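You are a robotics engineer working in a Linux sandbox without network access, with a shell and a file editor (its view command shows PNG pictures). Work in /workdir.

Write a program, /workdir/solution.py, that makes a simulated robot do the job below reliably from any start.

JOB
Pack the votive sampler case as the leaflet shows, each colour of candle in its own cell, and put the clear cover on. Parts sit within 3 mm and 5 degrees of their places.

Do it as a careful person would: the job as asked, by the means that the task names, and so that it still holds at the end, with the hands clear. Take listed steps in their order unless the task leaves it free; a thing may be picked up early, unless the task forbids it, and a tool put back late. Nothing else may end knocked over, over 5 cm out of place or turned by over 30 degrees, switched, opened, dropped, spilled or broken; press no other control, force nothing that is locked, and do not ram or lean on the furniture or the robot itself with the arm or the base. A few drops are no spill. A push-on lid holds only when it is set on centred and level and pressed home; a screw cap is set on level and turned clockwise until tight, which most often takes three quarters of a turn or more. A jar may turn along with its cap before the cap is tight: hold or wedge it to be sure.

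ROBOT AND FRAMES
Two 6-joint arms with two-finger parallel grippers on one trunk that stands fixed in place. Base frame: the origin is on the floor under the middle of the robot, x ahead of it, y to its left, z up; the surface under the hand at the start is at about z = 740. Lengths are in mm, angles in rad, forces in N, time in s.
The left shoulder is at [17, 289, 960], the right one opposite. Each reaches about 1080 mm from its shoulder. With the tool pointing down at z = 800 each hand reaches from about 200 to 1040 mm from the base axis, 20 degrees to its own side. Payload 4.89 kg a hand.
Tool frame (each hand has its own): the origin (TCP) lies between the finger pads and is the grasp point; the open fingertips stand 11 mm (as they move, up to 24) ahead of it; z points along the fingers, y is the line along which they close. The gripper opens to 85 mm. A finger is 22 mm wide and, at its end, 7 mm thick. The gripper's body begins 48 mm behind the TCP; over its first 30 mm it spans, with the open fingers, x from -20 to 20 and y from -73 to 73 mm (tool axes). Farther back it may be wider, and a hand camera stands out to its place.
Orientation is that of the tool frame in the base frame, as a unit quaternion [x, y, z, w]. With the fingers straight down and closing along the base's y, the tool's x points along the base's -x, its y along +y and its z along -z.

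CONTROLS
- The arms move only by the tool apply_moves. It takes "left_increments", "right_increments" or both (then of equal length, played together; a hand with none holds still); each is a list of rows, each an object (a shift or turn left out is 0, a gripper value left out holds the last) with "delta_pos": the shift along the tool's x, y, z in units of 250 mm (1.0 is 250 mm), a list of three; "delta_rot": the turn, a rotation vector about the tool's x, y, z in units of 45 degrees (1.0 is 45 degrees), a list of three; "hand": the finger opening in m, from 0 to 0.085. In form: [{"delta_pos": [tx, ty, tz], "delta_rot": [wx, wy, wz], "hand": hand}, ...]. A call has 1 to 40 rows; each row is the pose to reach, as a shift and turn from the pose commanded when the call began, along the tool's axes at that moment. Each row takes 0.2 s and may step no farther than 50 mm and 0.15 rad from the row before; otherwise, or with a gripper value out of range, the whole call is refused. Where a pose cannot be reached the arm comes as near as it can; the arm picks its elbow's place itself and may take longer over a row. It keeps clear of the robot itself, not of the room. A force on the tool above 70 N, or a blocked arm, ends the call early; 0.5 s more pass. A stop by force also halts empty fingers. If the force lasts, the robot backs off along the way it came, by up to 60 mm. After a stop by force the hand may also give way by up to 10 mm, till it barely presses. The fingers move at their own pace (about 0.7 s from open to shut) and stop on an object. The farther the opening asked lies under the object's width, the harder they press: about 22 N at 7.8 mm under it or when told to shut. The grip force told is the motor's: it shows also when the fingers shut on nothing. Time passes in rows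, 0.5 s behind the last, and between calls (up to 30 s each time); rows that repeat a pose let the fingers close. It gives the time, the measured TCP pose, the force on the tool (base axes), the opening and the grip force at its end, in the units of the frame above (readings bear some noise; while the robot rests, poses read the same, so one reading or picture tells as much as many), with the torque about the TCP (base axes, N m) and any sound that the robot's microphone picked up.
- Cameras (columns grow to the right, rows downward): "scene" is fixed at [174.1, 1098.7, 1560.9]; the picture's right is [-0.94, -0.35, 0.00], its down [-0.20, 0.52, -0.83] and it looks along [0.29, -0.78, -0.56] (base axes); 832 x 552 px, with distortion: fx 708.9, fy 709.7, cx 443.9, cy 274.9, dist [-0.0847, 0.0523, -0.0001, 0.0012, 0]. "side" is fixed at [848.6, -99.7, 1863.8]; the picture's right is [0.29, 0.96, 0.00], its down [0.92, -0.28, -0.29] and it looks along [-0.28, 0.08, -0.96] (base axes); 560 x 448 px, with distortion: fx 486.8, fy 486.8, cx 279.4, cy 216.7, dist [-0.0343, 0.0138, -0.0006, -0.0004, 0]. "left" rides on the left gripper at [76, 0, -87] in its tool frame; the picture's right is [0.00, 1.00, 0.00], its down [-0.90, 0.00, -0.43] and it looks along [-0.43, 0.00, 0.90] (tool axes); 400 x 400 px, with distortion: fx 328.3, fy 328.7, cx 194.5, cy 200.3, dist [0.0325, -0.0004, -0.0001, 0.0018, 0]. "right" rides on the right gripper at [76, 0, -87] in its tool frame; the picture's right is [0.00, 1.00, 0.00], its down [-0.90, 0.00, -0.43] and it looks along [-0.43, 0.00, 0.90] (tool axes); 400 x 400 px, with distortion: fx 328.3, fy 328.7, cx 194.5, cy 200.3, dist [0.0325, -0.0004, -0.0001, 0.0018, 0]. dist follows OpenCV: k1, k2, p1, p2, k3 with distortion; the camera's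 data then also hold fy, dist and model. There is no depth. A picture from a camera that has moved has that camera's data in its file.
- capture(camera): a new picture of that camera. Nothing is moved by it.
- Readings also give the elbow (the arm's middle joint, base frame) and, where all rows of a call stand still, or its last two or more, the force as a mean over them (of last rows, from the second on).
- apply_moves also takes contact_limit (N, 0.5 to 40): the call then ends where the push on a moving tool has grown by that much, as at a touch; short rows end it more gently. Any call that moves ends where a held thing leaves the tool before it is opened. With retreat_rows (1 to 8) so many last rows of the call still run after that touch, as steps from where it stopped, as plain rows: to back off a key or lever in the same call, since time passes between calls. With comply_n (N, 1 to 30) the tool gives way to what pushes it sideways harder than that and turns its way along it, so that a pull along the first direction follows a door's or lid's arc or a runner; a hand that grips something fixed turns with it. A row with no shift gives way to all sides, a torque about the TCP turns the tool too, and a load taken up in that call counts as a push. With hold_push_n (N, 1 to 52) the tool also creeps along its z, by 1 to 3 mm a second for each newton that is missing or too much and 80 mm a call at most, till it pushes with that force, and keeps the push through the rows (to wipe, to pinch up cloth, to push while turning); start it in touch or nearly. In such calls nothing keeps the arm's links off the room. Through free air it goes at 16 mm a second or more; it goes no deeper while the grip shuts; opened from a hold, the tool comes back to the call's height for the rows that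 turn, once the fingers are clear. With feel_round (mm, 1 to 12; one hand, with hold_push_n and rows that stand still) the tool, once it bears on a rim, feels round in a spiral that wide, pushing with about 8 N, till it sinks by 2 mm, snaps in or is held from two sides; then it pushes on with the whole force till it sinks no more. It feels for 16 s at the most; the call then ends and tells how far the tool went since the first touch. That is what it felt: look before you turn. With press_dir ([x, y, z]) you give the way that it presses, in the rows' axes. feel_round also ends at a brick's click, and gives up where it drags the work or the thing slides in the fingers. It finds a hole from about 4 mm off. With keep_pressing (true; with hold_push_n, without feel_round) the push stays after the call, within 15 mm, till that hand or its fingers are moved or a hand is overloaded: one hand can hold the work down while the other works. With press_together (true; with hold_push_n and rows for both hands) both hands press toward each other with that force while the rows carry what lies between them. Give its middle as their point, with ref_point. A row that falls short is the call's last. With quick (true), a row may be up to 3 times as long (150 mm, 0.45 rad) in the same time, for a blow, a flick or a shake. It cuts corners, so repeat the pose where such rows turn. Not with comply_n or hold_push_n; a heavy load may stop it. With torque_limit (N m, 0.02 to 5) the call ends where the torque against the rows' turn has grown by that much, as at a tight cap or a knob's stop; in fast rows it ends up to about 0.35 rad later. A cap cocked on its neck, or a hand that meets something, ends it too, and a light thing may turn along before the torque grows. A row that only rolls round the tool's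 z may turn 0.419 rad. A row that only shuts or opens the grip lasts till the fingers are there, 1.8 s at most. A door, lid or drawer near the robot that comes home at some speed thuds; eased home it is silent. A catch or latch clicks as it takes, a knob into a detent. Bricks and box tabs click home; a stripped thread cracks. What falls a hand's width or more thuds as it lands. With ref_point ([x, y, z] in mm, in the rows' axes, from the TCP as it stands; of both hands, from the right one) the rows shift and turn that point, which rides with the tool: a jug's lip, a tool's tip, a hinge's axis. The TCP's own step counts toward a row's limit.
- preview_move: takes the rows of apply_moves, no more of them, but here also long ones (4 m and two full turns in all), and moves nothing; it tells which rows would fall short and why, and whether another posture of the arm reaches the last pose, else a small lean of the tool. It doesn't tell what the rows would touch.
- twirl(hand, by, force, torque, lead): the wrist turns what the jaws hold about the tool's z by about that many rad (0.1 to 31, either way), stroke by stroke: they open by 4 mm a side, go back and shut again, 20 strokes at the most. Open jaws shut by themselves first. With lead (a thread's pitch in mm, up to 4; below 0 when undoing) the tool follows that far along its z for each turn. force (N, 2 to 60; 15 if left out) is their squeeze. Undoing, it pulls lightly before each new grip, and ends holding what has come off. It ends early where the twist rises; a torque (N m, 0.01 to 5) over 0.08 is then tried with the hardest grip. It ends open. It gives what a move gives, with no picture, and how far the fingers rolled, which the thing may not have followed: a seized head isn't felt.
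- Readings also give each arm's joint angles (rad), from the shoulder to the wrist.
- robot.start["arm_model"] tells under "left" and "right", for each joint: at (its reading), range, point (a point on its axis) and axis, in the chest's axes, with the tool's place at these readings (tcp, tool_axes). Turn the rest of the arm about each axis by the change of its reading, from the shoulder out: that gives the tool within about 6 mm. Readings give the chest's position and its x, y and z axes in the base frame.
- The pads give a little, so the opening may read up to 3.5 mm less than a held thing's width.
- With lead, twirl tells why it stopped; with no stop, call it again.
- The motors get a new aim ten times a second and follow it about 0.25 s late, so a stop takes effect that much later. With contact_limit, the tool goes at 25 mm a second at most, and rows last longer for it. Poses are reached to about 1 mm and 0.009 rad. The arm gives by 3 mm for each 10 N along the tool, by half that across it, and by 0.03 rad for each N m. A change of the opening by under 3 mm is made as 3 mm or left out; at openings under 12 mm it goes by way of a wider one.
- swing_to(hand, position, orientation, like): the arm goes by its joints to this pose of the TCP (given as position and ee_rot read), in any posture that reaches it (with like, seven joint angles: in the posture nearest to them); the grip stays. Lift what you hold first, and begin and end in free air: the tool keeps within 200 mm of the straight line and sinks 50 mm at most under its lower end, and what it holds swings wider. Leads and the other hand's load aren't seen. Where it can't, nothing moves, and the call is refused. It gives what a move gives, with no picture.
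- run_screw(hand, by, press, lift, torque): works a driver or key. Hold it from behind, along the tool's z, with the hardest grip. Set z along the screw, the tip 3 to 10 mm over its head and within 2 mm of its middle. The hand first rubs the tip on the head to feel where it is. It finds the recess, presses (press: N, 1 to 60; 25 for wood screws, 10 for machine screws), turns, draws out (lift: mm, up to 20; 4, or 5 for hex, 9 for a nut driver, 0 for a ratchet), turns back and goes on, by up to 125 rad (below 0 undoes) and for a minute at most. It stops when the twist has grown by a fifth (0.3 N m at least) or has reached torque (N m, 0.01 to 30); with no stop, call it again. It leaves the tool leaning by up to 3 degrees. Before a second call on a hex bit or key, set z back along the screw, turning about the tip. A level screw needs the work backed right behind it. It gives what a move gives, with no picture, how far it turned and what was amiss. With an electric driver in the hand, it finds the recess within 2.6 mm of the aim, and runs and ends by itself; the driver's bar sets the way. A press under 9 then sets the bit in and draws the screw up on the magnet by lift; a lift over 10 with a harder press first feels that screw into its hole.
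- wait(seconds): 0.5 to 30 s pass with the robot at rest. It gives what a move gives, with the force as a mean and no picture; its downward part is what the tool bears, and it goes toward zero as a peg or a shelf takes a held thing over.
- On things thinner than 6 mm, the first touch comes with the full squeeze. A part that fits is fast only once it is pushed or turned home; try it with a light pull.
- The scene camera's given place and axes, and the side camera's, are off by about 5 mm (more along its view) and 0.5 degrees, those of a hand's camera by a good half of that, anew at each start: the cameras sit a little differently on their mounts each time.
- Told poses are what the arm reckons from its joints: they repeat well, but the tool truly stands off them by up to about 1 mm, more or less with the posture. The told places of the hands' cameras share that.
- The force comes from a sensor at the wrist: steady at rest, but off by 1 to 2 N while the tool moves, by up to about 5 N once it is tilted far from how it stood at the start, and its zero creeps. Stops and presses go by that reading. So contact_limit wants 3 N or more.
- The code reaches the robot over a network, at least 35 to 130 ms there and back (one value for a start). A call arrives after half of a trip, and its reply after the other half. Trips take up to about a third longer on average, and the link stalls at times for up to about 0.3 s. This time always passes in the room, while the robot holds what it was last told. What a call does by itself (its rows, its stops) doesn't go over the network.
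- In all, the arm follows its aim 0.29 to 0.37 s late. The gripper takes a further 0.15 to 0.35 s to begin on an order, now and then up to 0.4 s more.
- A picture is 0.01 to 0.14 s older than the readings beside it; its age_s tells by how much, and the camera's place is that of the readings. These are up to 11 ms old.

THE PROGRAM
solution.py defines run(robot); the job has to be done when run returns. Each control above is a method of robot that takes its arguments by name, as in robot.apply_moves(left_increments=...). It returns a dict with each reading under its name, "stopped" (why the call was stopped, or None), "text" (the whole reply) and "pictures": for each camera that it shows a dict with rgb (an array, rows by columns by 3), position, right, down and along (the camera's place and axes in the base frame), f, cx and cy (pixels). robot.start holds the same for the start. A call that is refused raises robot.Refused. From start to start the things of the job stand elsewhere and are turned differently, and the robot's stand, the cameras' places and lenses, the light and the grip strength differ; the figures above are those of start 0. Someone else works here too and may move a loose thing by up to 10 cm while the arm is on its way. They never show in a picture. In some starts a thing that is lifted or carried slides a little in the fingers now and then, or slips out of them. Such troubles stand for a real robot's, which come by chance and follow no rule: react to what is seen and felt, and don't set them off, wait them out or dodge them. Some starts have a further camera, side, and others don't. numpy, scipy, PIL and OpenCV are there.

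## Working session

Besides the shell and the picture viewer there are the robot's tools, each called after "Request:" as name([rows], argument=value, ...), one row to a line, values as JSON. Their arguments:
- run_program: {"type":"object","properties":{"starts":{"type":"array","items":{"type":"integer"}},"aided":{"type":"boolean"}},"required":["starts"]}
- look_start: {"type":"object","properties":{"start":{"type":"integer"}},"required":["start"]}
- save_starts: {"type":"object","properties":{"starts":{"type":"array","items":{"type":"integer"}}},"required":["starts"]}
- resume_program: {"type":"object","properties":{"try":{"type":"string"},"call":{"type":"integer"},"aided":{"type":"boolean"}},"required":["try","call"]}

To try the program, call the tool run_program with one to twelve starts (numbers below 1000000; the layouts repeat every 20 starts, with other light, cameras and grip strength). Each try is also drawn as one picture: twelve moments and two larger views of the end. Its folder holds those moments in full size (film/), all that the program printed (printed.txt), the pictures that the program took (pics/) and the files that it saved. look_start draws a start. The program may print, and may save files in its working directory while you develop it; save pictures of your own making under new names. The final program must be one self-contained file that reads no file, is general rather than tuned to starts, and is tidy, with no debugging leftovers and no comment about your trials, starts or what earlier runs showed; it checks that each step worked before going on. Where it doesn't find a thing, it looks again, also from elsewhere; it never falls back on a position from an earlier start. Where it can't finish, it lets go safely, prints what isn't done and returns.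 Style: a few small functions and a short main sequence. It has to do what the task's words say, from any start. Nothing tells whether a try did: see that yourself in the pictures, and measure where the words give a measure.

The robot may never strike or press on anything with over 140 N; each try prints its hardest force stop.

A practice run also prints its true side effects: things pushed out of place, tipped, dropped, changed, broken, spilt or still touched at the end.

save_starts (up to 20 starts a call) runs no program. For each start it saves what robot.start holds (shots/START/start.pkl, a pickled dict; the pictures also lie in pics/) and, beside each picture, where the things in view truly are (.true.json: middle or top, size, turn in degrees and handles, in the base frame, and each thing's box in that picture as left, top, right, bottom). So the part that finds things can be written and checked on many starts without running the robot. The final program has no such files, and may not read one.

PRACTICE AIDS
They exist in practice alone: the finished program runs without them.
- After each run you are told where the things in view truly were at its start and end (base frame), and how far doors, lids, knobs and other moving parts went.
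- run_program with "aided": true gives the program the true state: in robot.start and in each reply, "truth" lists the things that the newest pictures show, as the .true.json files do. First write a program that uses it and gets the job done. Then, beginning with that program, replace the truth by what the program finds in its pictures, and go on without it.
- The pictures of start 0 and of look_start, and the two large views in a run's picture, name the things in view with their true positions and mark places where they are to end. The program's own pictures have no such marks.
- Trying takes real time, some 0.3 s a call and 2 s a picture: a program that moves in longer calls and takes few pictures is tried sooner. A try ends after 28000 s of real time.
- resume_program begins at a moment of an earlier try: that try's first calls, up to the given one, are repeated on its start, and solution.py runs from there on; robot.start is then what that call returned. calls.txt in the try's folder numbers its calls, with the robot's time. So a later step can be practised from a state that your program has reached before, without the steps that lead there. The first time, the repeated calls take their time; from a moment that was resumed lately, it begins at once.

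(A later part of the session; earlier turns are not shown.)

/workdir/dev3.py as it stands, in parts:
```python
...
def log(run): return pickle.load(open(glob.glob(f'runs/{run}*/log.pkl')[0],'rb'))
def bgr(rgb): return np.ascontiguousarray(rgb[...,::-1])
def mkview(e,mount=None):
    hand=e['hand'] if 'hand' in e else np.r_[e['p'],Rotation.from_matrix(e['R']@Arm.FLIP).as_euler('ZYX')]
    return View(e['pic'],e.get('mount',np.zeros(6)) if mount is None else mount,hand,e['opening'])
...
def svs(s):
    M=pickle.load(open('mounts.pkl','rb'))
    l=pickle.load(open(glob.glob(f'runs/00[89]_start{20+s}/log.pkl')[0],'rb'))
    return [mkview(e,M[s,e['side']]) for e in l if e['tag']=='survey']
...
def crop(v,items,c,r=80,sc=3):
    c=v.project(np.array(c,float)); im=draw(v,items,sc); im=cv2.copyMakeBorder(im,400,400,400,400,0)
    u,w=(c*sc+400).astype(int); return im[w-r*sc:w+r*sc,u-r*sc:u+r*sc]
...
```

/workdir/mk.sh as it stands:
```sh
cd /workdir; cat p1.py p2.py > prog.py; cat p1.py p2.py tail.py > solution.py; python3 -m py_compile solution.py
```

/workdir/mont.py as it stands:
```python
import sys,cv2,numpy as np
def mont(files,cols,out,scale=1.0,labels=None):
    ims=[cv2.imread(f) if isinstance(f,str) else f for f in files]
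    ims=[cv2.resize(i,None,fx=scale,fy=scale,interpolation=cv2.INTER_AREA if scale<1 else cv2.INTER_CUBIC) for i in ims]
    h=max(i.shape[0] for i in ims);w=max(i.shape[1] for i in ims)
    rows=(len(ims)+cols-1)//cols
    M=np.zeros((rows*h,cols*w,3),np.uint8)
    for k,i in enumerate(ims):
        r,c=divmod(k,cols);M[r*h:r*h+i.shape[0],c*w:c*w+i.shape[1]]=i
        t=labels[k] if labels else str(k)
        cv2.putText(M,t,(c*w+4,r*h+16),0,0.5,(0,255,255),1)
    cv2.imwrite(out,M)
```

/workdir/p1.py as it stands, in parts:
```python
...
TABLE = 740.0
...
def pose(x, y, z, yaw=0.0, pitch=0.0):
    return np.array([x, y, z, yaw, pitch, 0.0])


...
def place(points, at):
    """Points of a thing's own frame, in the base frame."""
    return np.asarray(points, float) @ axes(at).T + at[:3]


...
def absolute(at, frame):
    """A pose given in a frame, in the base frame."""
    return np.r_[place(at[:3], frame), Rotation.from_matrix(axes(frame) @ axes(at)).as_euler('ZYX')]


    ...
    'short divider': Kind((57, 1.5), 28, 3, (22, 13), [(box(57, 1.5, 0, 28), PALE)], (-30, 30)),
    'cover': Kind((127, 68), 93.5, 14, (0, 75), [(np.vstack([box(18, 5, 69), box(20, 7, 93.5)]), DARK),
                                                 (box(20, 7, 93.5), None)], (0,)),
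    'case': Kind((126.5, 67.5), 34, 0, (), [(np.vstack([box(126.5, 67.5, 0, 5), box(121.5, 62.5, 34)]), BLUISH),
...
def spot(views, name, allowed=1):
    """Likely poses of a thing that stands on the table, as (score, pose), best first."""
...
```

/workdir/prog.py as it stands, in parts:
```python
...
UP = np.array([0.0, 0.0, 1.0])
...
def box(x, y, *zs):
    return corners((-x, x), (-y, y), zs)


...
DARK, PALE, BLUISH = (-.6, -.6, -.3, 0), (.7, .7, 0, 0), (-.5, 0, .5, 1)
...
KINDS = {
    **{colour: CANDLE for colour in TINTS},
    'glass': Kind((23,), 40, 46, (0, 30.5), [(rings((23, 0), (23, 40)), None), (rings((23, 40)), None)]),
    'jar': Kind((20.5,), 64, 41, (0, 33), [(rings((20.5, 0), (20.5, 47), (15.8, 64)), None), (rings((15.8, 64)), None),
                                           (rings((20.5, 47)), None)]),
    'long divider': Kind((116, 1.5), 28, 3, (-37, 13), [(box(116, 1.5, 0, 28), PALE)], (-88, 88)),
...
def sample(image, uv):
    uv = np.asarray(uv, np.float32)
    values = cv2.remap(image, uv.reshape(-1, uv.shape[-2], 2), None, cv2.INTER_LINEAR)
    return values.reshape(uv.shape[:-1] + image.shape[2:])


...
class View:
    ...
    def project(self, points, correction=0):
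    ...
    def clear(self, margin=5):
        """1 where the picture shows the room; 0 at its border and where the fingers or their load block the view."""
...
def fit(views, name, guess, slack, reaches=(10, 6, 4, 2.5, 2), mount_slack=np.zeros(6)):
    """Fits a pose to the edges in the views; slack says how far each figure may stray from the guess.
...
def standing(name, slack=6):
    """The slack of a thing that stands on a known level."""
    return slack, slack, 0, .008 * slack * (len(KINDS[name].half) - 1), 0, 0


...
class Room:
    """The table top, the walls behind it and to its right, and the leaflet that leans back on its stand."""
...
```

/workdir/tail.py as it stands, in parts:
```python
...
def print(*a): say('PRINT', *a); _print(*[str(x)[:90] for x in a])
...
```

```bash
cd /workdir && cat runs/016*/exp.txt runs/017*/exp.txt | cut -c1-220
```

```text
off [-0.4  0.2] wall -0.2 hold [ 36.5   0.5 -36.6] tilt 0 dz -0.1 q 1.00 0.73 left 8 n 16 tilt 0 moved [ 0.1 -0.3]
       
off [1.7 0.1] wall 0.0 hold [ 36.2   0.5 -36.6] tilt 0 dz -0.1 q 1.00 0.78 left 9 n 19 tilt 0 moved [1.  0.5]
       27:-0.9/-0.1/1.6 27:-0.7/-0.2/1.6 25:0.2/-0.5/0.8 25:0.1/-0.8/1.4
off [-0.7 -0. ] wall -0.2 hold [ 36.5   0.4 -36.4] tilt 0 dz 0.2 q 1.00 0.80 left 9 n 18 tilt 0 moved [ 0.8 -0.2]
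       27:1.0/-0.3/1.7 27:1.7/-0.3/2.0 25:0.1/0.1/0.7
off [-0.1  0.6] wall -0.1 hold [ 36.4   0.3 -36.3] tilt 0 dz -0.5 q 1.00 0.71 left 9 n 16 tilt 0 moved [-0.2  0.4]
       
off [-0.2 -1.3] wall 0.1 hold [ 36.7   0.2 -36.4] tilt 0 dz 0.1 q 1.00 0.61 left 9 n 17 tilt 0 moved [-0.2 -0.5]
       26:-0.0/1.2/1.4 26:0.1/1.4/1.5
off [1.8 1.4] wall -0.3 hold [ 36.5   0.6 -36.1] tilt 0 dz -0.1 q 1.00 0.83 left 10 n 21 tilt 0 moved [1.2 0.7]
       27:-0.7/-0.6/2.4 26:-0.6/-0.5/2.0 27:-0.3/-0.1/0.7 26:-0.5/-0.6/2.1 26:-0.5/-0.8/2.3
off [-2.3 -1.4] wall 0.0 hold [ 36.3   0.3 -36.1] tilt 0 dz 0.2 q 1.00 0.85 left 13 n 24 tilt 0 moved [-1.3  0.4]
       28:0.6/0.5/3.0 28:0.8/0.6/3.1 28:0.1/0.3/0.9 28:0.6/0.6/2.5 28:0.4/0.2/1.1 28:0.7/0.6/2.5 28:0.4/0.2/1.1 27:0.6/0.6/2.5 27:0.4/0.2/0.9 27:0.5/0.7/2.5 27:0.4/0.1/1.3 25:-0.1/0.9/0.8
off [ 1.2 -1.1] wall 0.1 hold [ 36.4   0.4 -36.2] tilt 0 dz 0.1 q 1.00 0.84 left 15 n 24 tilt 1 moved [-0.2 -1. ]
       28:-0.6/-0.2/1.0 27:-0.4/-0.2/1.2 27:-0.4/-0.2/1.2 27:-0.6/-0.1/1.6 27:-0.7/-0.1/1.5 26:0.4/1.0/2.0 26:-0.6/0.4/1.3 25:-0.8/-0.0/1.3 25:-0.5/0.1/1.6 25:-0.3/0.1/1.5 25:-0.3/0.1/1.5 24:-0.3/0.1/1.4 24:-0.5/0.2/1.8 
off [-1.6  1.8] wall -0.4 hold [ 36.4   0.2 -35.8] tilt 0 dz -0.7 q 1.00 0.85 left 8 n 23 tilt 0 moved [-0.1  0.9]
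       28:0.6/0.1/2.5 27:1.2/-0.1/2.9 28:0.4/-0.1/1.3 28:0.1/-0.1/1.0 27:0.9/0.1/2.2 26:0.2/-0.2/0.7 25:0.1/-0.7/1.3 25:0.2/-0.5/1.3
off [-0.5  0.2] wall -0.0 hold [ 36.2   0.5 -35.8] tilt 0 dz -0.1 q 1.00 0.88 left 8 n 17 tilt 0 moved [0.5 0.1]
       27:1.1/0.1/2.4
off [-0.2  0.2] wall -0.1 hold [-22.5   0.2 -36.6] tilt 0 dz -0.1 q 0.99 0.84 left 9 n 17 tilt 0 moved [-0.2 -0.7]
       26:0.0/-1.4/1.8
off [ 1.1 -0.3] wall 0.0 hold [-22.7   0.  -36.6] tilt 0 dz -0.3 q 0.99 0.82 left 9 n 18 tilt 0 moved [ 0.4 -0.4]
       28:-1.2/-0.4/2.6 28:-1.2/-0.3/2.6
off [-0.8  0.7] wall 0.0 hold [-22.3  -0.2 -36.6] tilt 0 dz -0.0 q 0.97 0.92 left 9 n 24 tilt 0 moved [ 0.5 -0.4]
       27:0.8/0.1/1.8 27:1.1/0.2/1.9 27:1.1/0.2/1.8 26:-0.1/-0.8/2.0 25:-0.3/-0.7/1.8 25:-0.2/-0.8/1.7 25:-0.2/-0.6/1.5 25:-0.2/-0.6/1.4
off [-0.3  0.9] wall 0.0 hold [-22.6   0.1 -36.6] tilt 0 dz -0.2 q 0.99 0.95 left 9 n 16 tilt 0 moved [-0.3  1.3]
       24:0.0/-0.3/0.9
off [ 0.7 -1.3] wall -0.1 hold [-22.5  -0.1 -36.5] tilt 0 dz 0.3 q 0.99 0.91 left 10 n 19 tilt 0 moved [0.7 0.8]
       27:-0.0/0.6/0.8 26:0.1/1.1/2.1 25:0.2/1.0/1.5 25:0.2/1.2/1.7
off [2.  1.1] wall -0.0 hold [-22.6  -0.  -36.5] tilt 0 dz 0.4 q 1.00 0.86 left 13 n 24 tilt 0 moved [0.6 0.2]
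       28:-1.2/-0.7/3.9 27:-0.4/-0.1/2.5 27:-0.5/-0.0/2.6 27:-0.1/-0.1/0.9 27:-0.4/-0.2/2.4 27:-0.5/-0.0/2.6 27:-0.4/-0.3/2.4 27:-0.5/-0.0/2.5 27:-0.6/0.1/2.4
off [-2.2 -1.2] wall -0.2 hold [-22.5   0.1 -36.3] tilt 0 dz -0.3 q 0.99 0.91 left 15 n 24 tilt 0 moved [ 0.3 -0.3]
       28:0.9/-0.1/2.4 28:0.2/-0.1/0.8 28:0.7/-0.2/2.1 28:0.5/-0.1/1.5 27:1.1/-0.3/3.0 27:0.6/-0.2/2.7 27:0.3/0.5/2.2 27:0.6/0.6/2.4 27:0.6/0.2/2.1 27:0.8/0.6/2.3 24:-0.3/0.8/-0.1
off [ 0.9 -1.4] wall -0.0 hold [-22.5   0.2 -36.3] tilt 1 dz 0.5 q 0.97 0.87 left 9 n 21 tilt 0 moved [ 0.1 -0.4]
       28:-1.0/-0.4/2.3 27:-1.1/-0.3/2.5 27:-0.9/-0.1/2.2 27:0.2/0.7/0.7 26:-0.1/1.2/1.3
off [-1.   1.4] wall -0.2 hold [-22.8  -0.3 -36.1] tilt 0 dz -0.1 q 0.99 0.82 left 28 n 24 tilt 0 moved [-0.7  1.6]
       28:-0.5/-0.4/4.3 28:-0.2/-0.0/2.9 28:-0.1/-0.0/2.9 28:-0.1/0.0/2.8 28:0.0/0.1/2.9 28:0.0/0.1/2.9 28:-0.1/-0.0/2.7 28:-0.1/0.0/2.8 28:0.0/0.1/2.9 28:-0.1/-0.1/2.7 28:-0.1/0.0/2.8 28:-0.1/0.1/2.8 28:-0.2/-0.0/2.7 28
off [0.4 0.2] wall 0.0 hold [-22.6  -0.2 -36.1] tilt 0 dz -0.4 q 0.99 0.95 left 10 n 16 tilt 0 moved [ 0.4 -0.2]
       25:-0.1/-0.6/1.4
```

```bash
cd /workdir && grep -h "cover (" runs/013*/trace.txt | awk '{print $3,$5,$6,$7,$9,$10,$12}' | tr '\n' ';' | cut -c1-3000; cat > t_x.py <<'E'
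from dev3 import *
l=log('013_start50')
ns=[e['n'] for e in l if any(f['name']=='cover' for f in e['fits'])]
print(ns)
mont([crop(mkview(l[n]),[('cover',l[n]['fits'][0]['at'])],l[n]['fits'][0]['at'][:3]+UP*80,r=130,sc=2) for n in ns],3,'v/a.png',labels=[str(n) for n in ns])
E
OMP_NUM_THREADS=1 python3 t_x.py
```

```text
#137 (771.6 11.0 740.0 89.9 0.0 q0.87;#138 (771.4 10.7 740.0 89.9 0.0 q0.83;#139 (475.0 -108.2 845.6 -8.3 -0.1 q0.38;#139 (473.3 -108.1 843.7 -8.3 1.4 q0.47;#140 (513.3 -113.8 786.6 -8.6 -0.0 q0.35;#140 (510.6 -113.5 785.4 -8.6 1.9 q0.50;#143 (770.6 9.6 740.0 -90.0 0.0 q0.81;#144 (770.7 9.4 740.0 -90.0 0.0 q0.84;#145 (601.8 52.0 845.3 -89.5 0.6 q0.30;#145 (601.7 43.9 842.8 -89.5 -3.2 q0.55;#146 (601.1 8.8 786.7 -89.5 -0.1 q0.23;#146 (600.7 6.2 784.6 -89.5 0.5 q0.47;#131 (720.9 11.0 740.0 90.0 0.0 q0.81;#132 (720.9 10.7 740.0 90.0 0.0 q0.84;#133 (552.7 -30.0 846.3 90.5 -0.6 q0.28;#133 (552.7 -28.8 843.3 90.5 -0.1 q0.50;#134 (552.7 7.9 787.6 90.5 0.1 q0.20;#134 (552.1 19.0 783.8 90.5 -6.0 q0.53;#111 (720.8 -38.3 740.0 89.8 0.0 q0.83;#112 (720.2 -39.4 740.0 90.0 0.0 q0.83;#113 (557.3 -70.1 845.7 91.1 -0.1 q0.33;#113 (555.1 -76.0 854.0 91.1 -1.9 q0.47;#114 (556.7 -31.2 786.9 91.1 0.0 q0.33;#114 (555.9 -29.2 784.1 91.1 0.7 q0.45;#156 (866.4 7.6 740.0 -92.1 0.0 q0.83;#157 (866.3 7.7 740.0 -92.0 0.0 q0.84;#158 (555.1 36.7 845.2 12.6 0.3 q0.35;#158 (556.9 36.8 842.9 12.6 1.0 q0.50;#159 (593.8 46.3 786.8 12.6 -0.1 q0.30;#159 (603.3 48.3 783.4 12.6 -4.6 q0.53;#129 (781.4 -4.6 740.0 85.6 0.0 q0.79;#130 (781.2 -4.8 740.0 85.5 0.0 q0.78;#143 (706.0 1.2 740.0 77.7 0.0 q0.74;#144 (703.6 1.0 740.0 75.1 0.0 q0.44;#157 (704.0 -6.2 740.0 76.5 0.0 q0.64;#158 (706.3 1.5 740.0 75.8 0.0 q0.52;#119 (704.7 -35.9 740.0 96.0 0.0 q0.81;#120 (704.8 -35.9 740.0 96.1 0.0 q0.84;#121 (396.5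 1.1 845.9 -29.7 -0.3 q0.20;#121 (403.2 -3.3 842.4 -29.7 -4.6 q0.57;#122 (429.2 -17.8 787.2 -29.7 -0.1 q0.33;#122 (437.7 -23.1 787.8 -29.7 -6.7 q0.55;#115 (770.9 -88.2 740.0 90.1 0.0 q0.81;#116 (770.8 -89.5 740.0 89.9 0.0 q0.84;#117 (475.6 -87.5 846.4 17.9 0.1 q0.30;#117 (476.1 -86.9 844.6 17.9 1.5 q0.50;#118 (513.5 -74.8 787.2 18.1 0.1 q0.33;#118 (517.3 -73.1 783.5 18.1 0.2 q0.42;#115 (845.7 25.9 740.0 -91.9 0.0 q0.83;#116 (845.7 25.8 740.0 -92.0 0.0 q0.86;#117 (511.5 -7.4 845.8 -3.4 0.3 q0.35;#117 (511.8 -7.9 843.7 -3.4 1.7 q0.47;#118 (550.1 -9.0 787.1 -3.4 0.2 q0.30;#118 (549.1 -9.5 786.0 -3.4 2.0 q0.47;#113 (720.5 11.2 740.0 89.9 0.0 q0.81;#114 (720.5 11.4 740.0 89.8 0.0 q0.84;#115 (558.6 -18.3 846.5 94.9 0.2 q0.25;#115 (558.3 -18.2 844.0 94.9 0.8 q0.50;#116 (555.9 21.3 787.6 94.8 0.2 q0.20;#116 (554.2 33.2 783.2 94.8 -6.5 q0.53;
[129, 130, 143, 144, 157, 158]
```

View /workdir/v/a.png

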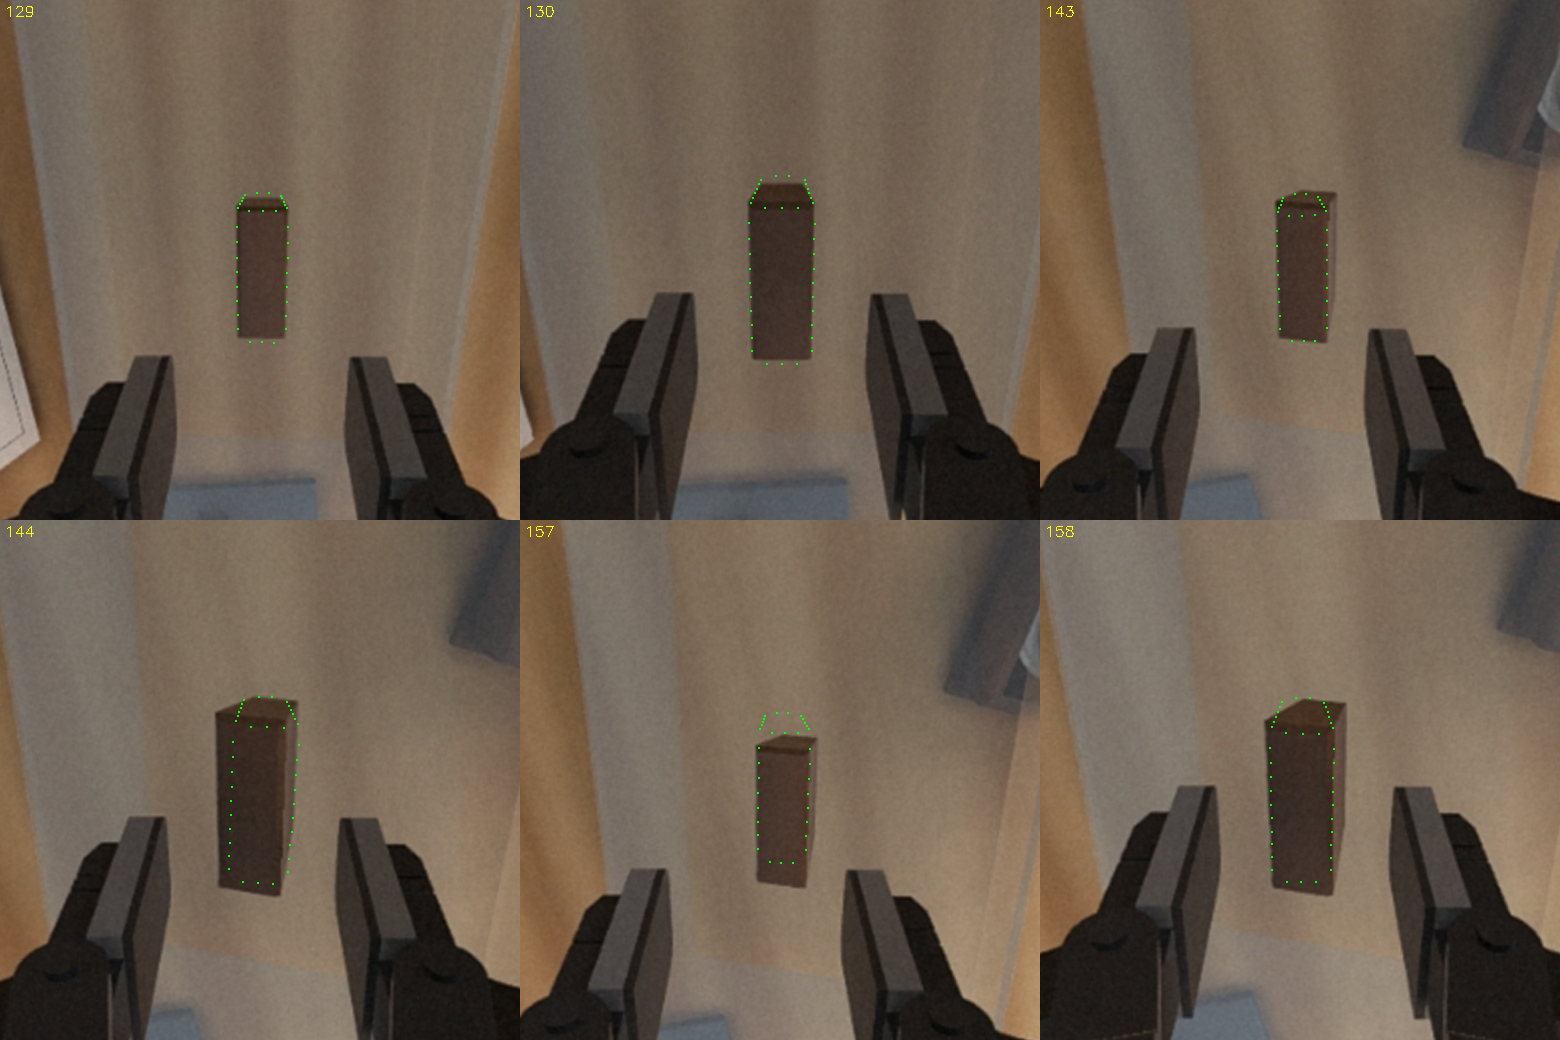

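```bash
cd /workdir && cat > t_x.py <<'E'
from dev3 import *
ims=[];labs=[]
for run,name,tn in (('012_start47','glass','votive glass'),('013_start51','short divider','short divider')):
    l=log(run)
    t=[t for t in l[-1]['truth']+l[-3]['truth']+l[-8]['truth']+l[-10]['truth'] if t['name']==tn and t['tilt']>45][0]; print(t)
    c=np.array(t['centre'],float); got=[]
    for e in l[::-1]:
        if not any(x['name']==tn and x['tilt']>45 for x in e['truth']): continue
        v=mkview(e); uv=v.project(c)
        if 30<uv.min() and uv.max()<370 and all(np.linalg.norm(v.eye-g)>20 for g in got) and len(got)<6:
            got.append(v.eye); d=np.linalg.norm(v.eye-c); r=int((55 if name=='glass' else 110)*328/d)
            im=cv2.copyMakeBorder(bgr(e['pic']['rgb']),200,200,200,200,0); u,w=(uv+200).astype(int)
            ims.append(cv2.resize(im[w-r:w+r,u-r:u+r],(390,390),interpolation=cv2.INTER_CUBIC)); labs.append('%d d%.0f'%(e['n'],d))
mont(ims,4,'v/a.png',labels=labs)
E
OMP_NUM_THREADS=1 python3 t_x.py
```

```text
{'name': 'votive glass', 'centre': [446.0, 491.0, 763.0], 'size': [46.0, 46.0, 40.0], 'yaw': -97.0, 'tilt': 90, 'foot_top_z': [740.0, 786.0]}
{'name': 'short divider', 'centre': [651.0, 218.0, 741.0], 'size': [114.0, 3.0, 28.0], 'yaw': -96.0, 'tilt': 90, 'foot_top_z': [740.0, 743.0]}
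```

View /workdir/v/a.png

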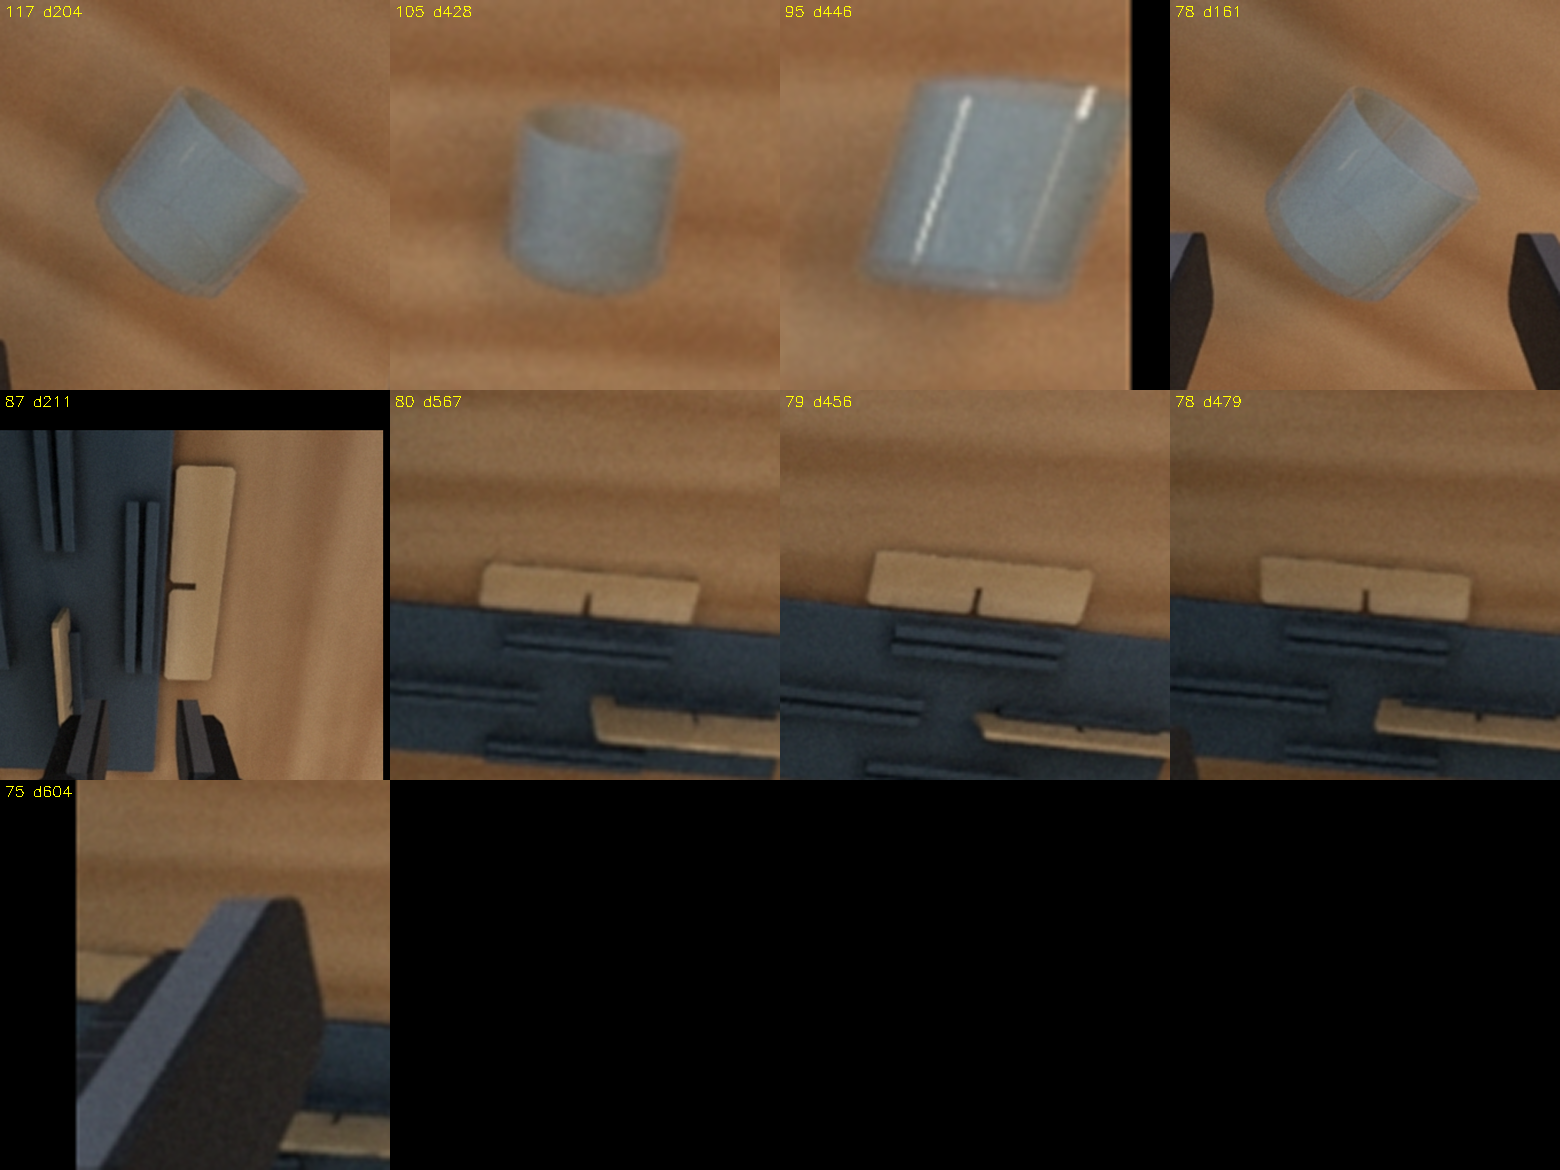

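```bash
cd /workdir && ls runs/002_start0/pics | head -30; ls runs/003_start0/pics | wc -l; cat > t_x.py <<'E'
from dev3 import *
best=[]
for s in range(20):
    for v in svs(s):
        c=np.array([930,-103,860.]); uv=v.project(c); d=np.linalg.norm(v.eye-c)
        if 150<uv[0]<250 and 110<uv[1]<260: best.append((d,s,v))
best.sort(key=lambda b:b[0]); print([(round(b[0]),b[1]) for b in best[:8]])
for r in ('002_start0','003_start0','003_start1','005_start0','006_start1'):
    print(r,len(glob.glob(f'runs/{r}/pics/*.png')),[x.split('/')[-1] for x in glob.glob(f'runs/{r}/*')])
E
OMP_NUM_THREADS=1 python3 t_x.py
```

```text
000_left.json
000_left.png
000_right.json
000_right.png
000_scene.json
000_scene.png
000_side.json
000_side.png
003_right.json
003_right.png
006_right.json
006_right.png
008_right.json
008_right.png
010_right.json
010_right.png
013_right.json
013_right.png
015_right.json
015_right.png
017_right.json
017_right.png
021_right.json
021_right.png
023_right.json
023_right.png
026_right.json
026_right.png
028_right.json
028_right.png
10
[]
002_start0 19 ['film', 'calls.txt', 'solution.py', 'printed.txt', 'pics', 'film.png']
003_start0 5 ['film', 'calls.txt', 'solution.py', 'printed.txt', 'pics', 'film.png']
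003_start1 5 ['film', 'calls.txt', 'solution.py', 'printed.txt', 'pics', 'film.png']
005_start0 29 ['film', 'calls.txt', 'solution.py', 'printed.txt', 'pics', 'log.pkl', 'film.png']
006_start1 4 ['film', 'calls.txt', 'solution.py', 'printed.txt', 'pics', 'film.png']
```

```bash
cd /workdir && cat > t_x.py <<'E'
from dev3 import *
fs=sorted(glob.glob('runs/002_start0/pics/0*_right.png'))[1:]
mont([cv2.imread(f) for f in fs[:15]],5,'v/a.png',labels=[f[-13:-10] for f in fs[:15]])
E
OMP_NUM_THREADS=1 python3 t_x.py
```

```text
(no output)
```

View /workdir/v/a.png

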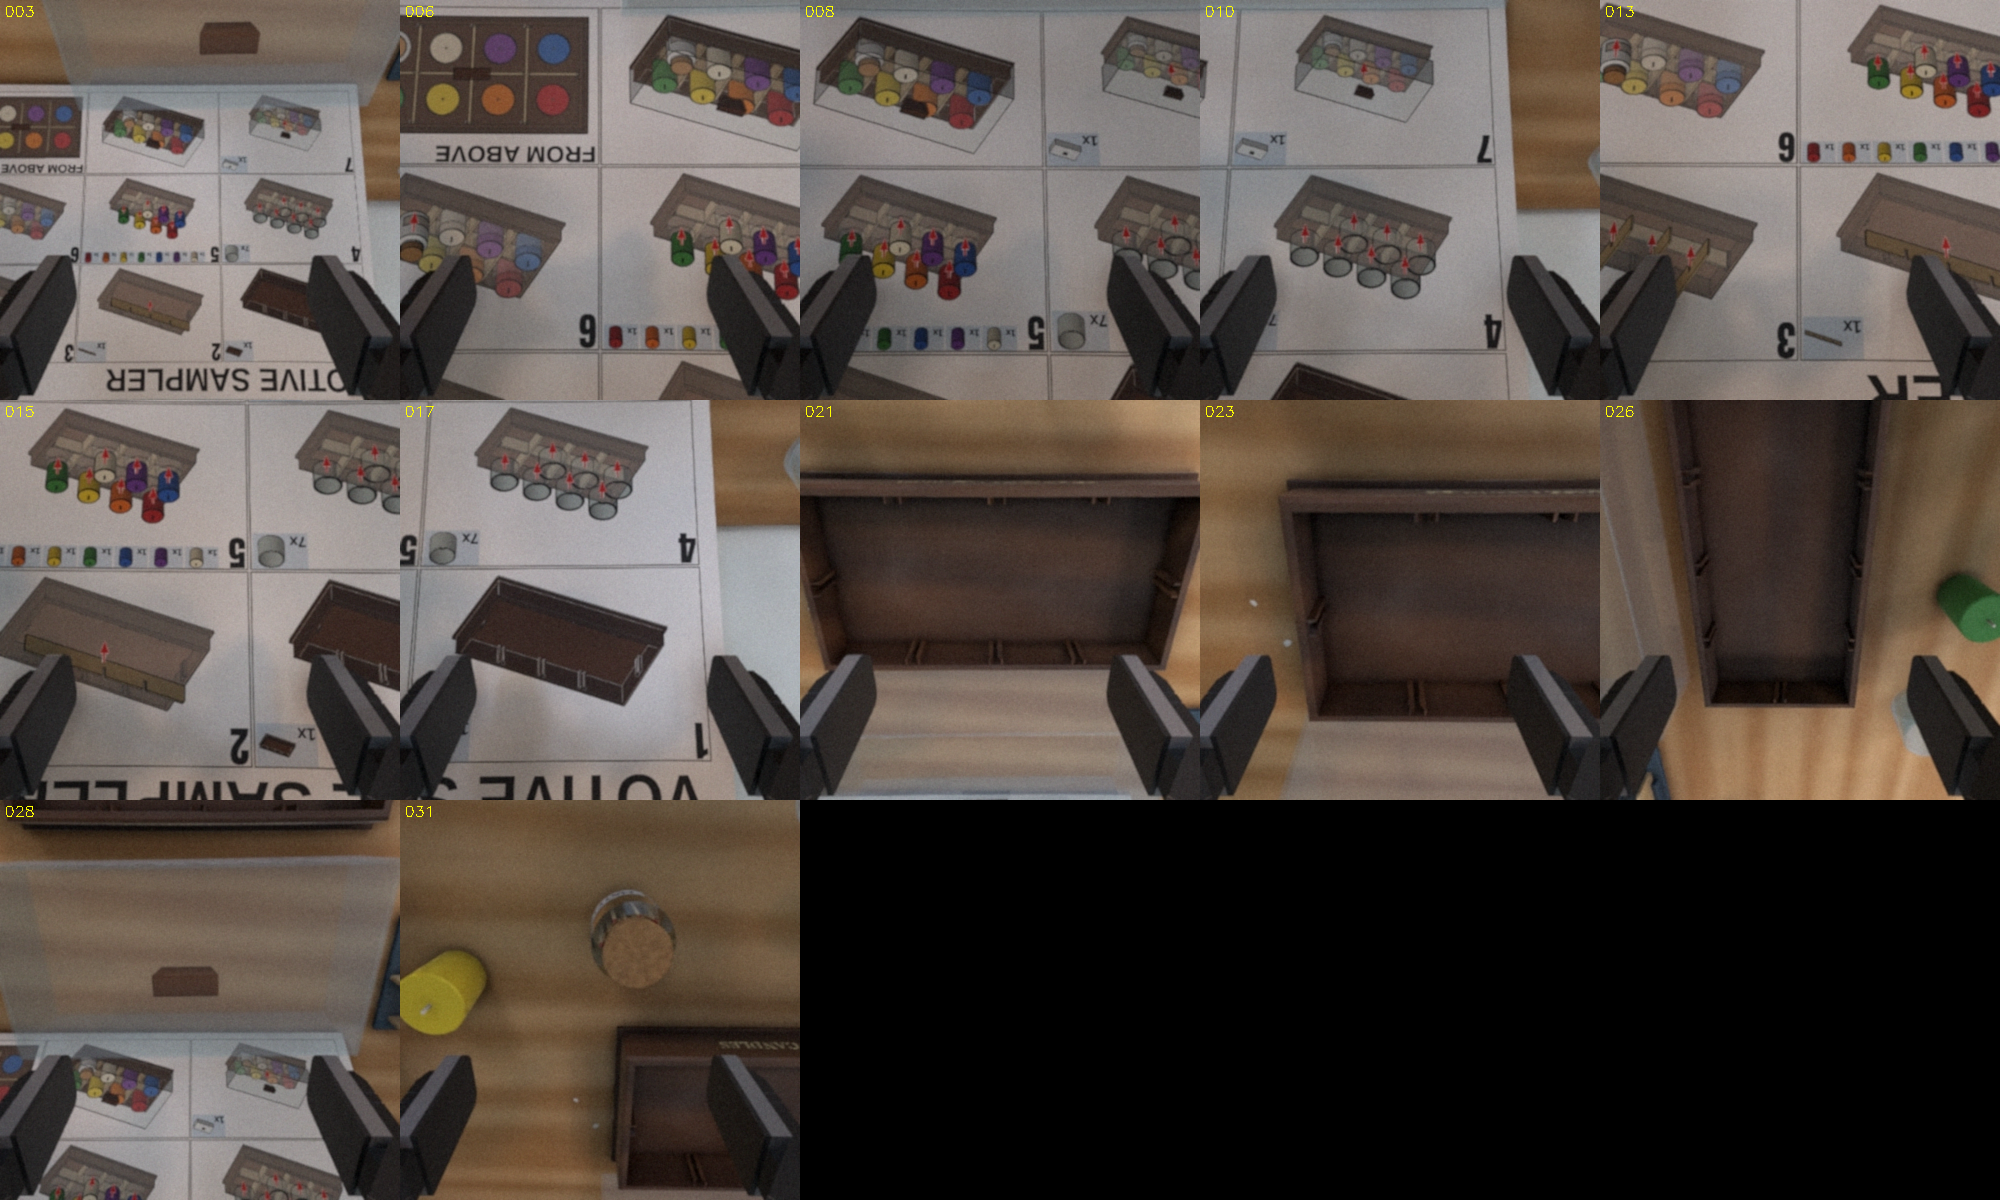

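```bash
cd /workdir && cat > t_x.py <<'E'
from dev3 import *
ims=[]
for s in range(20):
    vs=svs(s); r=Room(vs)
    Y,S=np.meshgrid(np.arange(220,-220,-1.1),np.arange(230,-10,-1.1))
    P=r.leaflet+np.dstack([S*.53+4,Y,S*.85])
    def sc(v):
        uv=v.project(P[100:,260:]); return (sample(v.clear(),uv)>.99).mean()*10-np.linalg.norm(v.eye-P[150,330])/300
    v=max(vs,key=sc); ims.append(bgr(sample(v.picture['rgb'],v.project(P))))
mont(ims,5,'v/a.png')
import prog
from scipy.optimize import minimize
data=[]
for d in sorted(glob.glob('runs/013*')):
    l=log(d[5:]); es=[e for e in l if e['fits'] and e['fits'][0]['name']=='cover' and not e['load']][:2]
    if len(es)==2: data.append(([mkview(e) for e in es],es[1]['fits'][0]['at']))
for a,b,c,d,z0,z1 in [(18,5,20,7,69,93.5),(18,5,19,7,69,93.5),(17,5,19,7,69,93.5),(17,5.5,19,7,69,93),(17,6,19,7,71,93),(17,5,19,7,71,93),(19,7,19,7,71,93),(19,7,19,7,69,93),(18,6,19,7,70,94),(19,6,19,7,69,93),(19,5,19,7,69,93)]:
    KINDS['cover']=KINDS['cover']._replace(outlines=[(np.vstack([box(a,b,z0),box(c,d,z1)]),DARK),(box(c,d,z1),None)])
    print(a,b,c,d,z0,z1,np.mean([fit(v,'cover',at,standing('cover',3),(5,3,2,2))[1] for v,at in data]).round(3))
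E
OMP_NUM_THREADS=1 python3 t_x.py
```

```text
18 5 20 7 69 93.5 0.83
18 5 19 7 69 93.5 0.893
17 5 19 7 69 93.5 0.921
17 5.5 19 7 69 93 0.913
17 6 19 7 71 93 0.953
17 5 19 7 71 93 0.92
19 7 19 7 71 93 0.844
19 7 19 7 69 93 0.822
18 6 19 7 70 94 0.858
19 6 19 7 69 93 0.841
19 5 19 7 69 93 0.869
```

View /workdir/v/a.png

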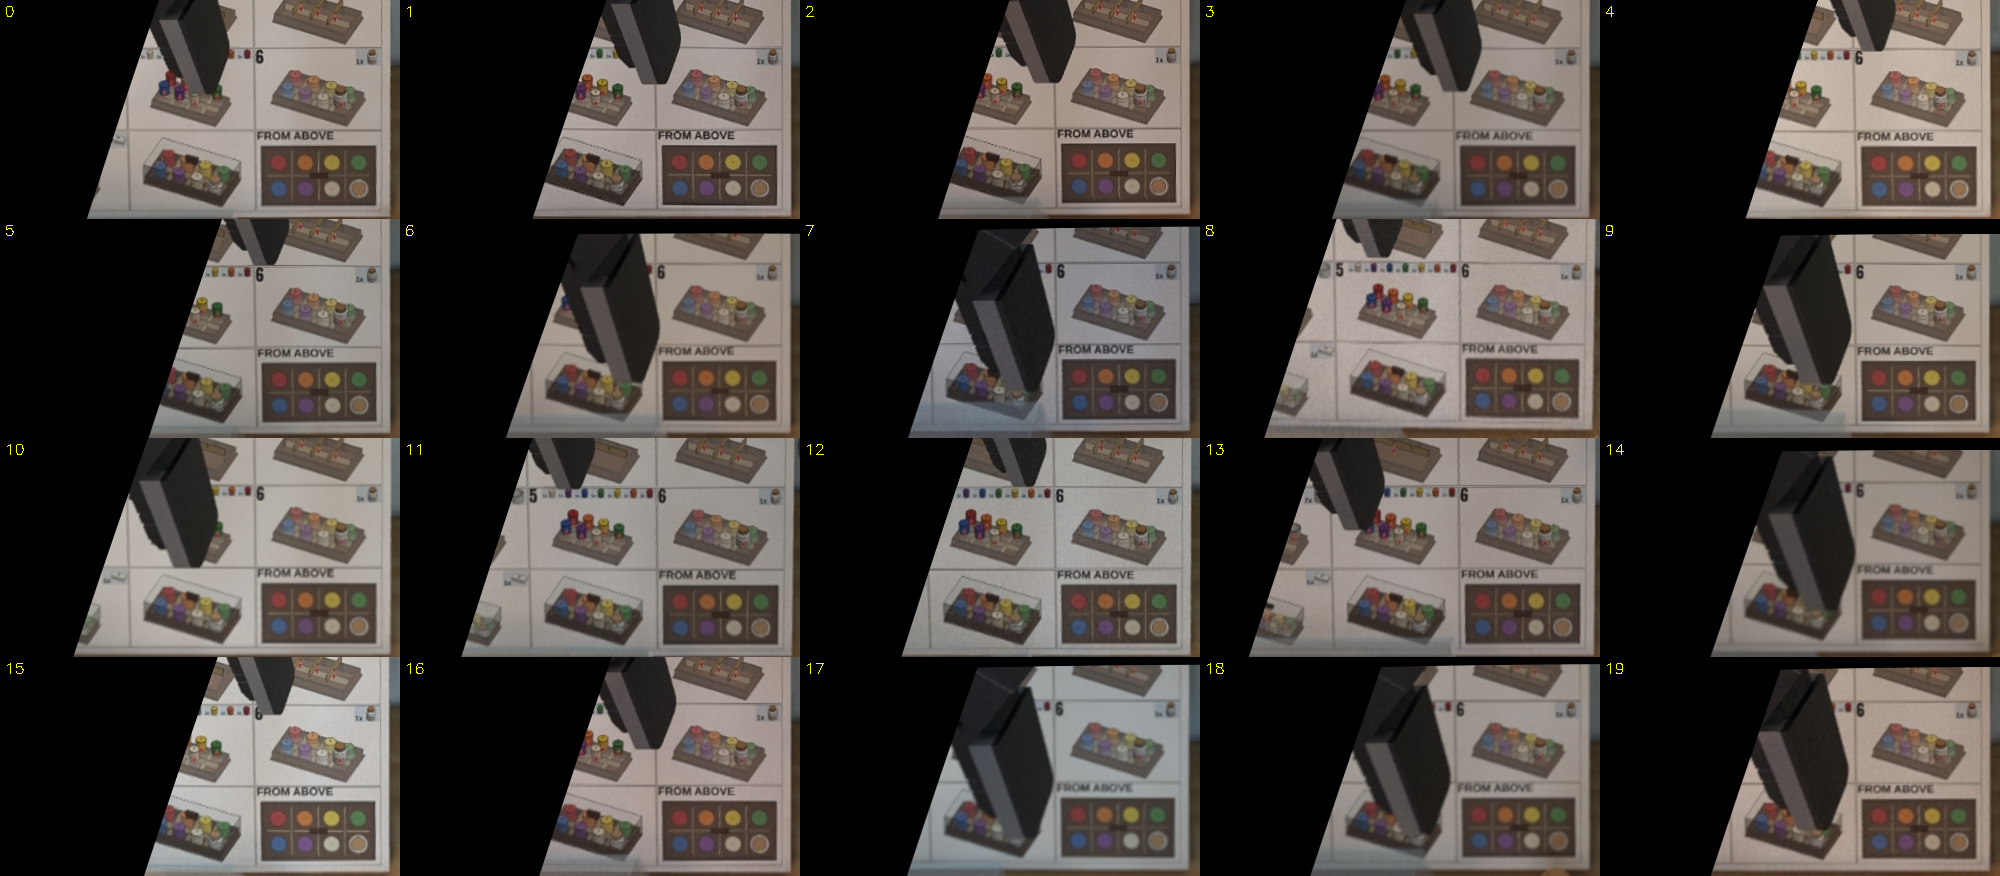

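```bash
cd /workdir && sed -i 's/Kind((127, 68), 93.5, 14, (0, 75), \[(np.vstack(\[box(18, 5, 69), box(20, 7, 93.5)\]), DARK),/Kind((127, 68), 93, 14, (0, 75), [(np.vstack([box(17, 6, 71), box(19, 7, 93)]), DARK),/; s/(box(20, 7, 93.5), None)\], (0,)),/(box(19, 7, 93), None)], (0,)),/; s/'"'"'cover'"'"': ((20, 7), (71, 92))/'"'"'cover'"'"': ((19, 7), (71, 92))/' p1.py && sh mk.sh && grep -n "cover'" p1.py && cat > t_x.py <<'E'
from dev3 import *
import time
def surveys(run):
    l=log(run); S=[]; 
    es=[e for e in l if e['tag'].endswith('take_stock/tour')]
    M={e['side']:e['mount'] for e in l}
    return [[mkview(e,M[e['side']]) for e in es[i:i+12]] for i in range(0,len(es),12)]
def near(vs,g): return sorted(vs, key=lambda view: np.linalg.norm(view.eye + (100, 0, 0) - g[:3]))[:4]
def lying(kind,x,y,yaw): return absolute(pose(0,0,-kind.height/2),np.array([x,y,TABLE+kind.half[-1],yaw,0,np.pi/2]))
if __name__=='__main__':
    vs=surveys('013_start51')[-1]; at=lying(KINDS['short divider'],651,218,np.radians(-96))
    for v in near(vs,at):
        print('tint',sample(v.tint,v.project(place([(x,1.5,14) for x in (-40,-20,20,40)],at))).mean(0),'table',sample(v.tint,v.project(place([(x,0,42) for x in (-40,-20,20,40)],at))).mean(0))
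    print(fit(near(vs,at),'short divider',at,(4,4,4,.05,.05,.1),(5,3,2))[:2])
    vs=surveys('012_start47')[-1]; g=pose(446,491,740)
    print([(round(s,2),a[:2]) for s,a in spot(vs,'glass') if np.linalg.norm(a[:2]-g[:2])<30])
    t=time.time(); print('standing',fit(near(vs,g),'glass',g,standing('glass',4),(5,3,2))[:2],time.time()-t)
    for yaw in np.arange(0,6.28,.5236):
        a,q,_=fit(near(vs,g),'glass',lying(KINDS['glass'],446,491,yaw),(5,5,0,.3,0,0),(8,5,3,2)); print('%.0f -> %.0f q %.2f'%(np.degrees(yaw),np.degrees(a[3]),q))
    vs=surveys('013_start50')[-1]
    s,g=spot(vs,'cover')[0]; print(s,g,fit(near(vs,g),'cover',g,standing('cover',4),(5,3,2))[:2])
    a,q,_=fit(near(vs,g),'cover',g,(15,15,10,.1,.2,.2),(8,5,3,2,2)); print(a[:3],np.degrees(a[3:]),q)
    l=log('013_start50'); a,q,_=fit([mkview(l[n]) for n in (143,144,157,158)],'cover',a,(8,8,8,.1,.1,.1)); print(a[:3],np.degrees(a[3:]),q)
E
cp t_x.py dev4.py; OMP_NUM_THREADS=1 python3 t_x.py; grep -E "glass \(44[0-9]" runs/012_start47/printed.txt | cut -c1-120 | head -5; cat runs/013*/trace.txt | grep -oE "(glass|red|orange|yellow|green|blue|purple|white|jar) \([0-9. -]*740.0 \|[^)]*\) q[0-9.]+" | awk '{print $1,$NF}' | sed 's/q//' | python3 -c "
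import sys,collections,numpy as np
d=collections.defaultdict(list)
for l in sys.stdin: a,b=l.split(); d[a].append(float(b))
for k,v in d.items(): print(k,np.sort(v)[:6],np.median(v))"
```

```text
109:    'cover': Kind((127, 68), 93, 14, (0, 75), [(np.vstack([box(17, 6, 71), box(19, 7, 93)]), DARK),
125:         ('cover', pose(0, 0, 5))]
197:        if name == 'cover':
233:    half, heights = {'case': ((121.5, 62.5), (5, 34)), 'rack': (kind.half, (5,)), 'cover': ((19, 7), (71, 92)),
tint [-0.06  0.05  0.25] table [-0.01  0.02  0.15]
tint [0. 0. 0.] table [0. 0. 0.]
tint [-0.06  0.04  0.14] table [-0.01  0.01  0.02]
tint [-0.02  0.01  0.04] table [-0.    0.    0.01]
(array([664.91, 216.29, 742.73,  -1.68,  -0.  ,   1.46]), np.float64(0.9090909090909091))
[(np.float32(0.86), array([445., 491.]))]
standing (array([446.6 , 491.11, 740.  ,   0.  ,   0.  ,   0.  ]), np.float64(0.4963235294117647)) 0.038796424865722656
0 -> -6 q 0.49
30 -> 24 q 0.42
60 -> 84 q 0.75
90 -> 84 q 0.74
120 -> 109 q 0.31
150 -> 170 q 0.53
180 -> -185 q 0.44
210 -> -157 q 0.30
240 -> -97 q 0.78
270 -> -97 q 0.79
300 -> -71 q 0.30
330 -> -9 q 0.52
0.53017336 [406.   107.   740.     2.64   0.     0.  ] (array([403.96, 107.5 , 740.  ,   2.65,   0.  ,   0.  ]), np.float64(0.45))
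[421.11 101.86 728.32] [153.05  10.87  -1.01] 0.5
[421.11 101.86 728.32] [153.05  10.87  -1.01] 0.0
 574 c363    #77 glass (444.0 487.4 740.0 | 30.0 0.0 0.0) q0.52 d[-3.9 -2.5  0.   0.   0. ] err [-3.5 -2.2 -3. ] tilt 90
 578 c366    #78 glass (442.3 485.7 740.0 | 30.0 0.0 0.0) q0.44 d[-2.3 -0.6  0.   0.   0. ] err [-5.8 -2.8 -3. ] tilt 90
 642 c410    #91 glass (440.3 491.4 740.0 | 30.0 0.0 0.0) q0.40 d[-4.4  2.7  0.   0.   0. ] err [-4.8  3.2 -3. ] tilt 90
 707 c455    #104 glass (445.0 494.0 740.0 | 30.0 0.0 0.0) q0.41 d[0.3 2.9 0.  0.  0. ] err [ 0.7  3.1 -3. ] tilt 90
 773 c500    #117 glass (440.4 492.0 740.0 | 30.0 0.0 0.0) q0.41 d[-4.6  3.8  0.   0.   0. ] err [-4.3  3.7 -3. ] tilt 9
glass [0.1  0.81 0.81 0.82 0.82 0.82] 0.91
red [0.76 0.8  0.85 0.87 0.9  0.9 ] 0.945
orange [0.77 0.78 0.78 0.81 0.84 0.84] 0.86
yellow [0.8  0.81 0.82 0.83 0.85 0.86] 0.91
green [0.83 0.83 0.83 0.85 0.88 0.9 ] 0.95
blue [0.87 0.9  0.9  0.91 0.92 0.94] 0.955
purple [0.86 0.86 0.87 0.89 0.9  0.9 ] 0.93
white [0.68 0.84 0.84 0.86 0.87 0.87] 0.925
jar [0.35 0.46 0.52 0.56 0.61 0.62] 0.66
```

```bash
cd /workdir && cat > t_x.py <<'E'
from dev3 import *
ims=[];labs=[]
for d in sorted(glob.glob('runs/013*')):
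    l=log(d[5:]); es=[e for e in l if e['fits'] and e['fits'][0]['name']=='jar']
    for e in (es[1:2]+es[-2:] if len(ims)<6 else es[1:2]):
        f=e['fits'][0]; v=mkview(e); ims.append(crop(v,[('jar',f['at'])],f['at'][:3]+UP*35,r=100,sc=2)); labs.append('%s %d %.2f'%(d[-2:],e['n'],f['q']))
mont(ims[:15],5,'v/a.png',labels=labs[:15])
E
OMP_NUM_THREADS=1 python3 t_x.py
```

```text
(no output)
```

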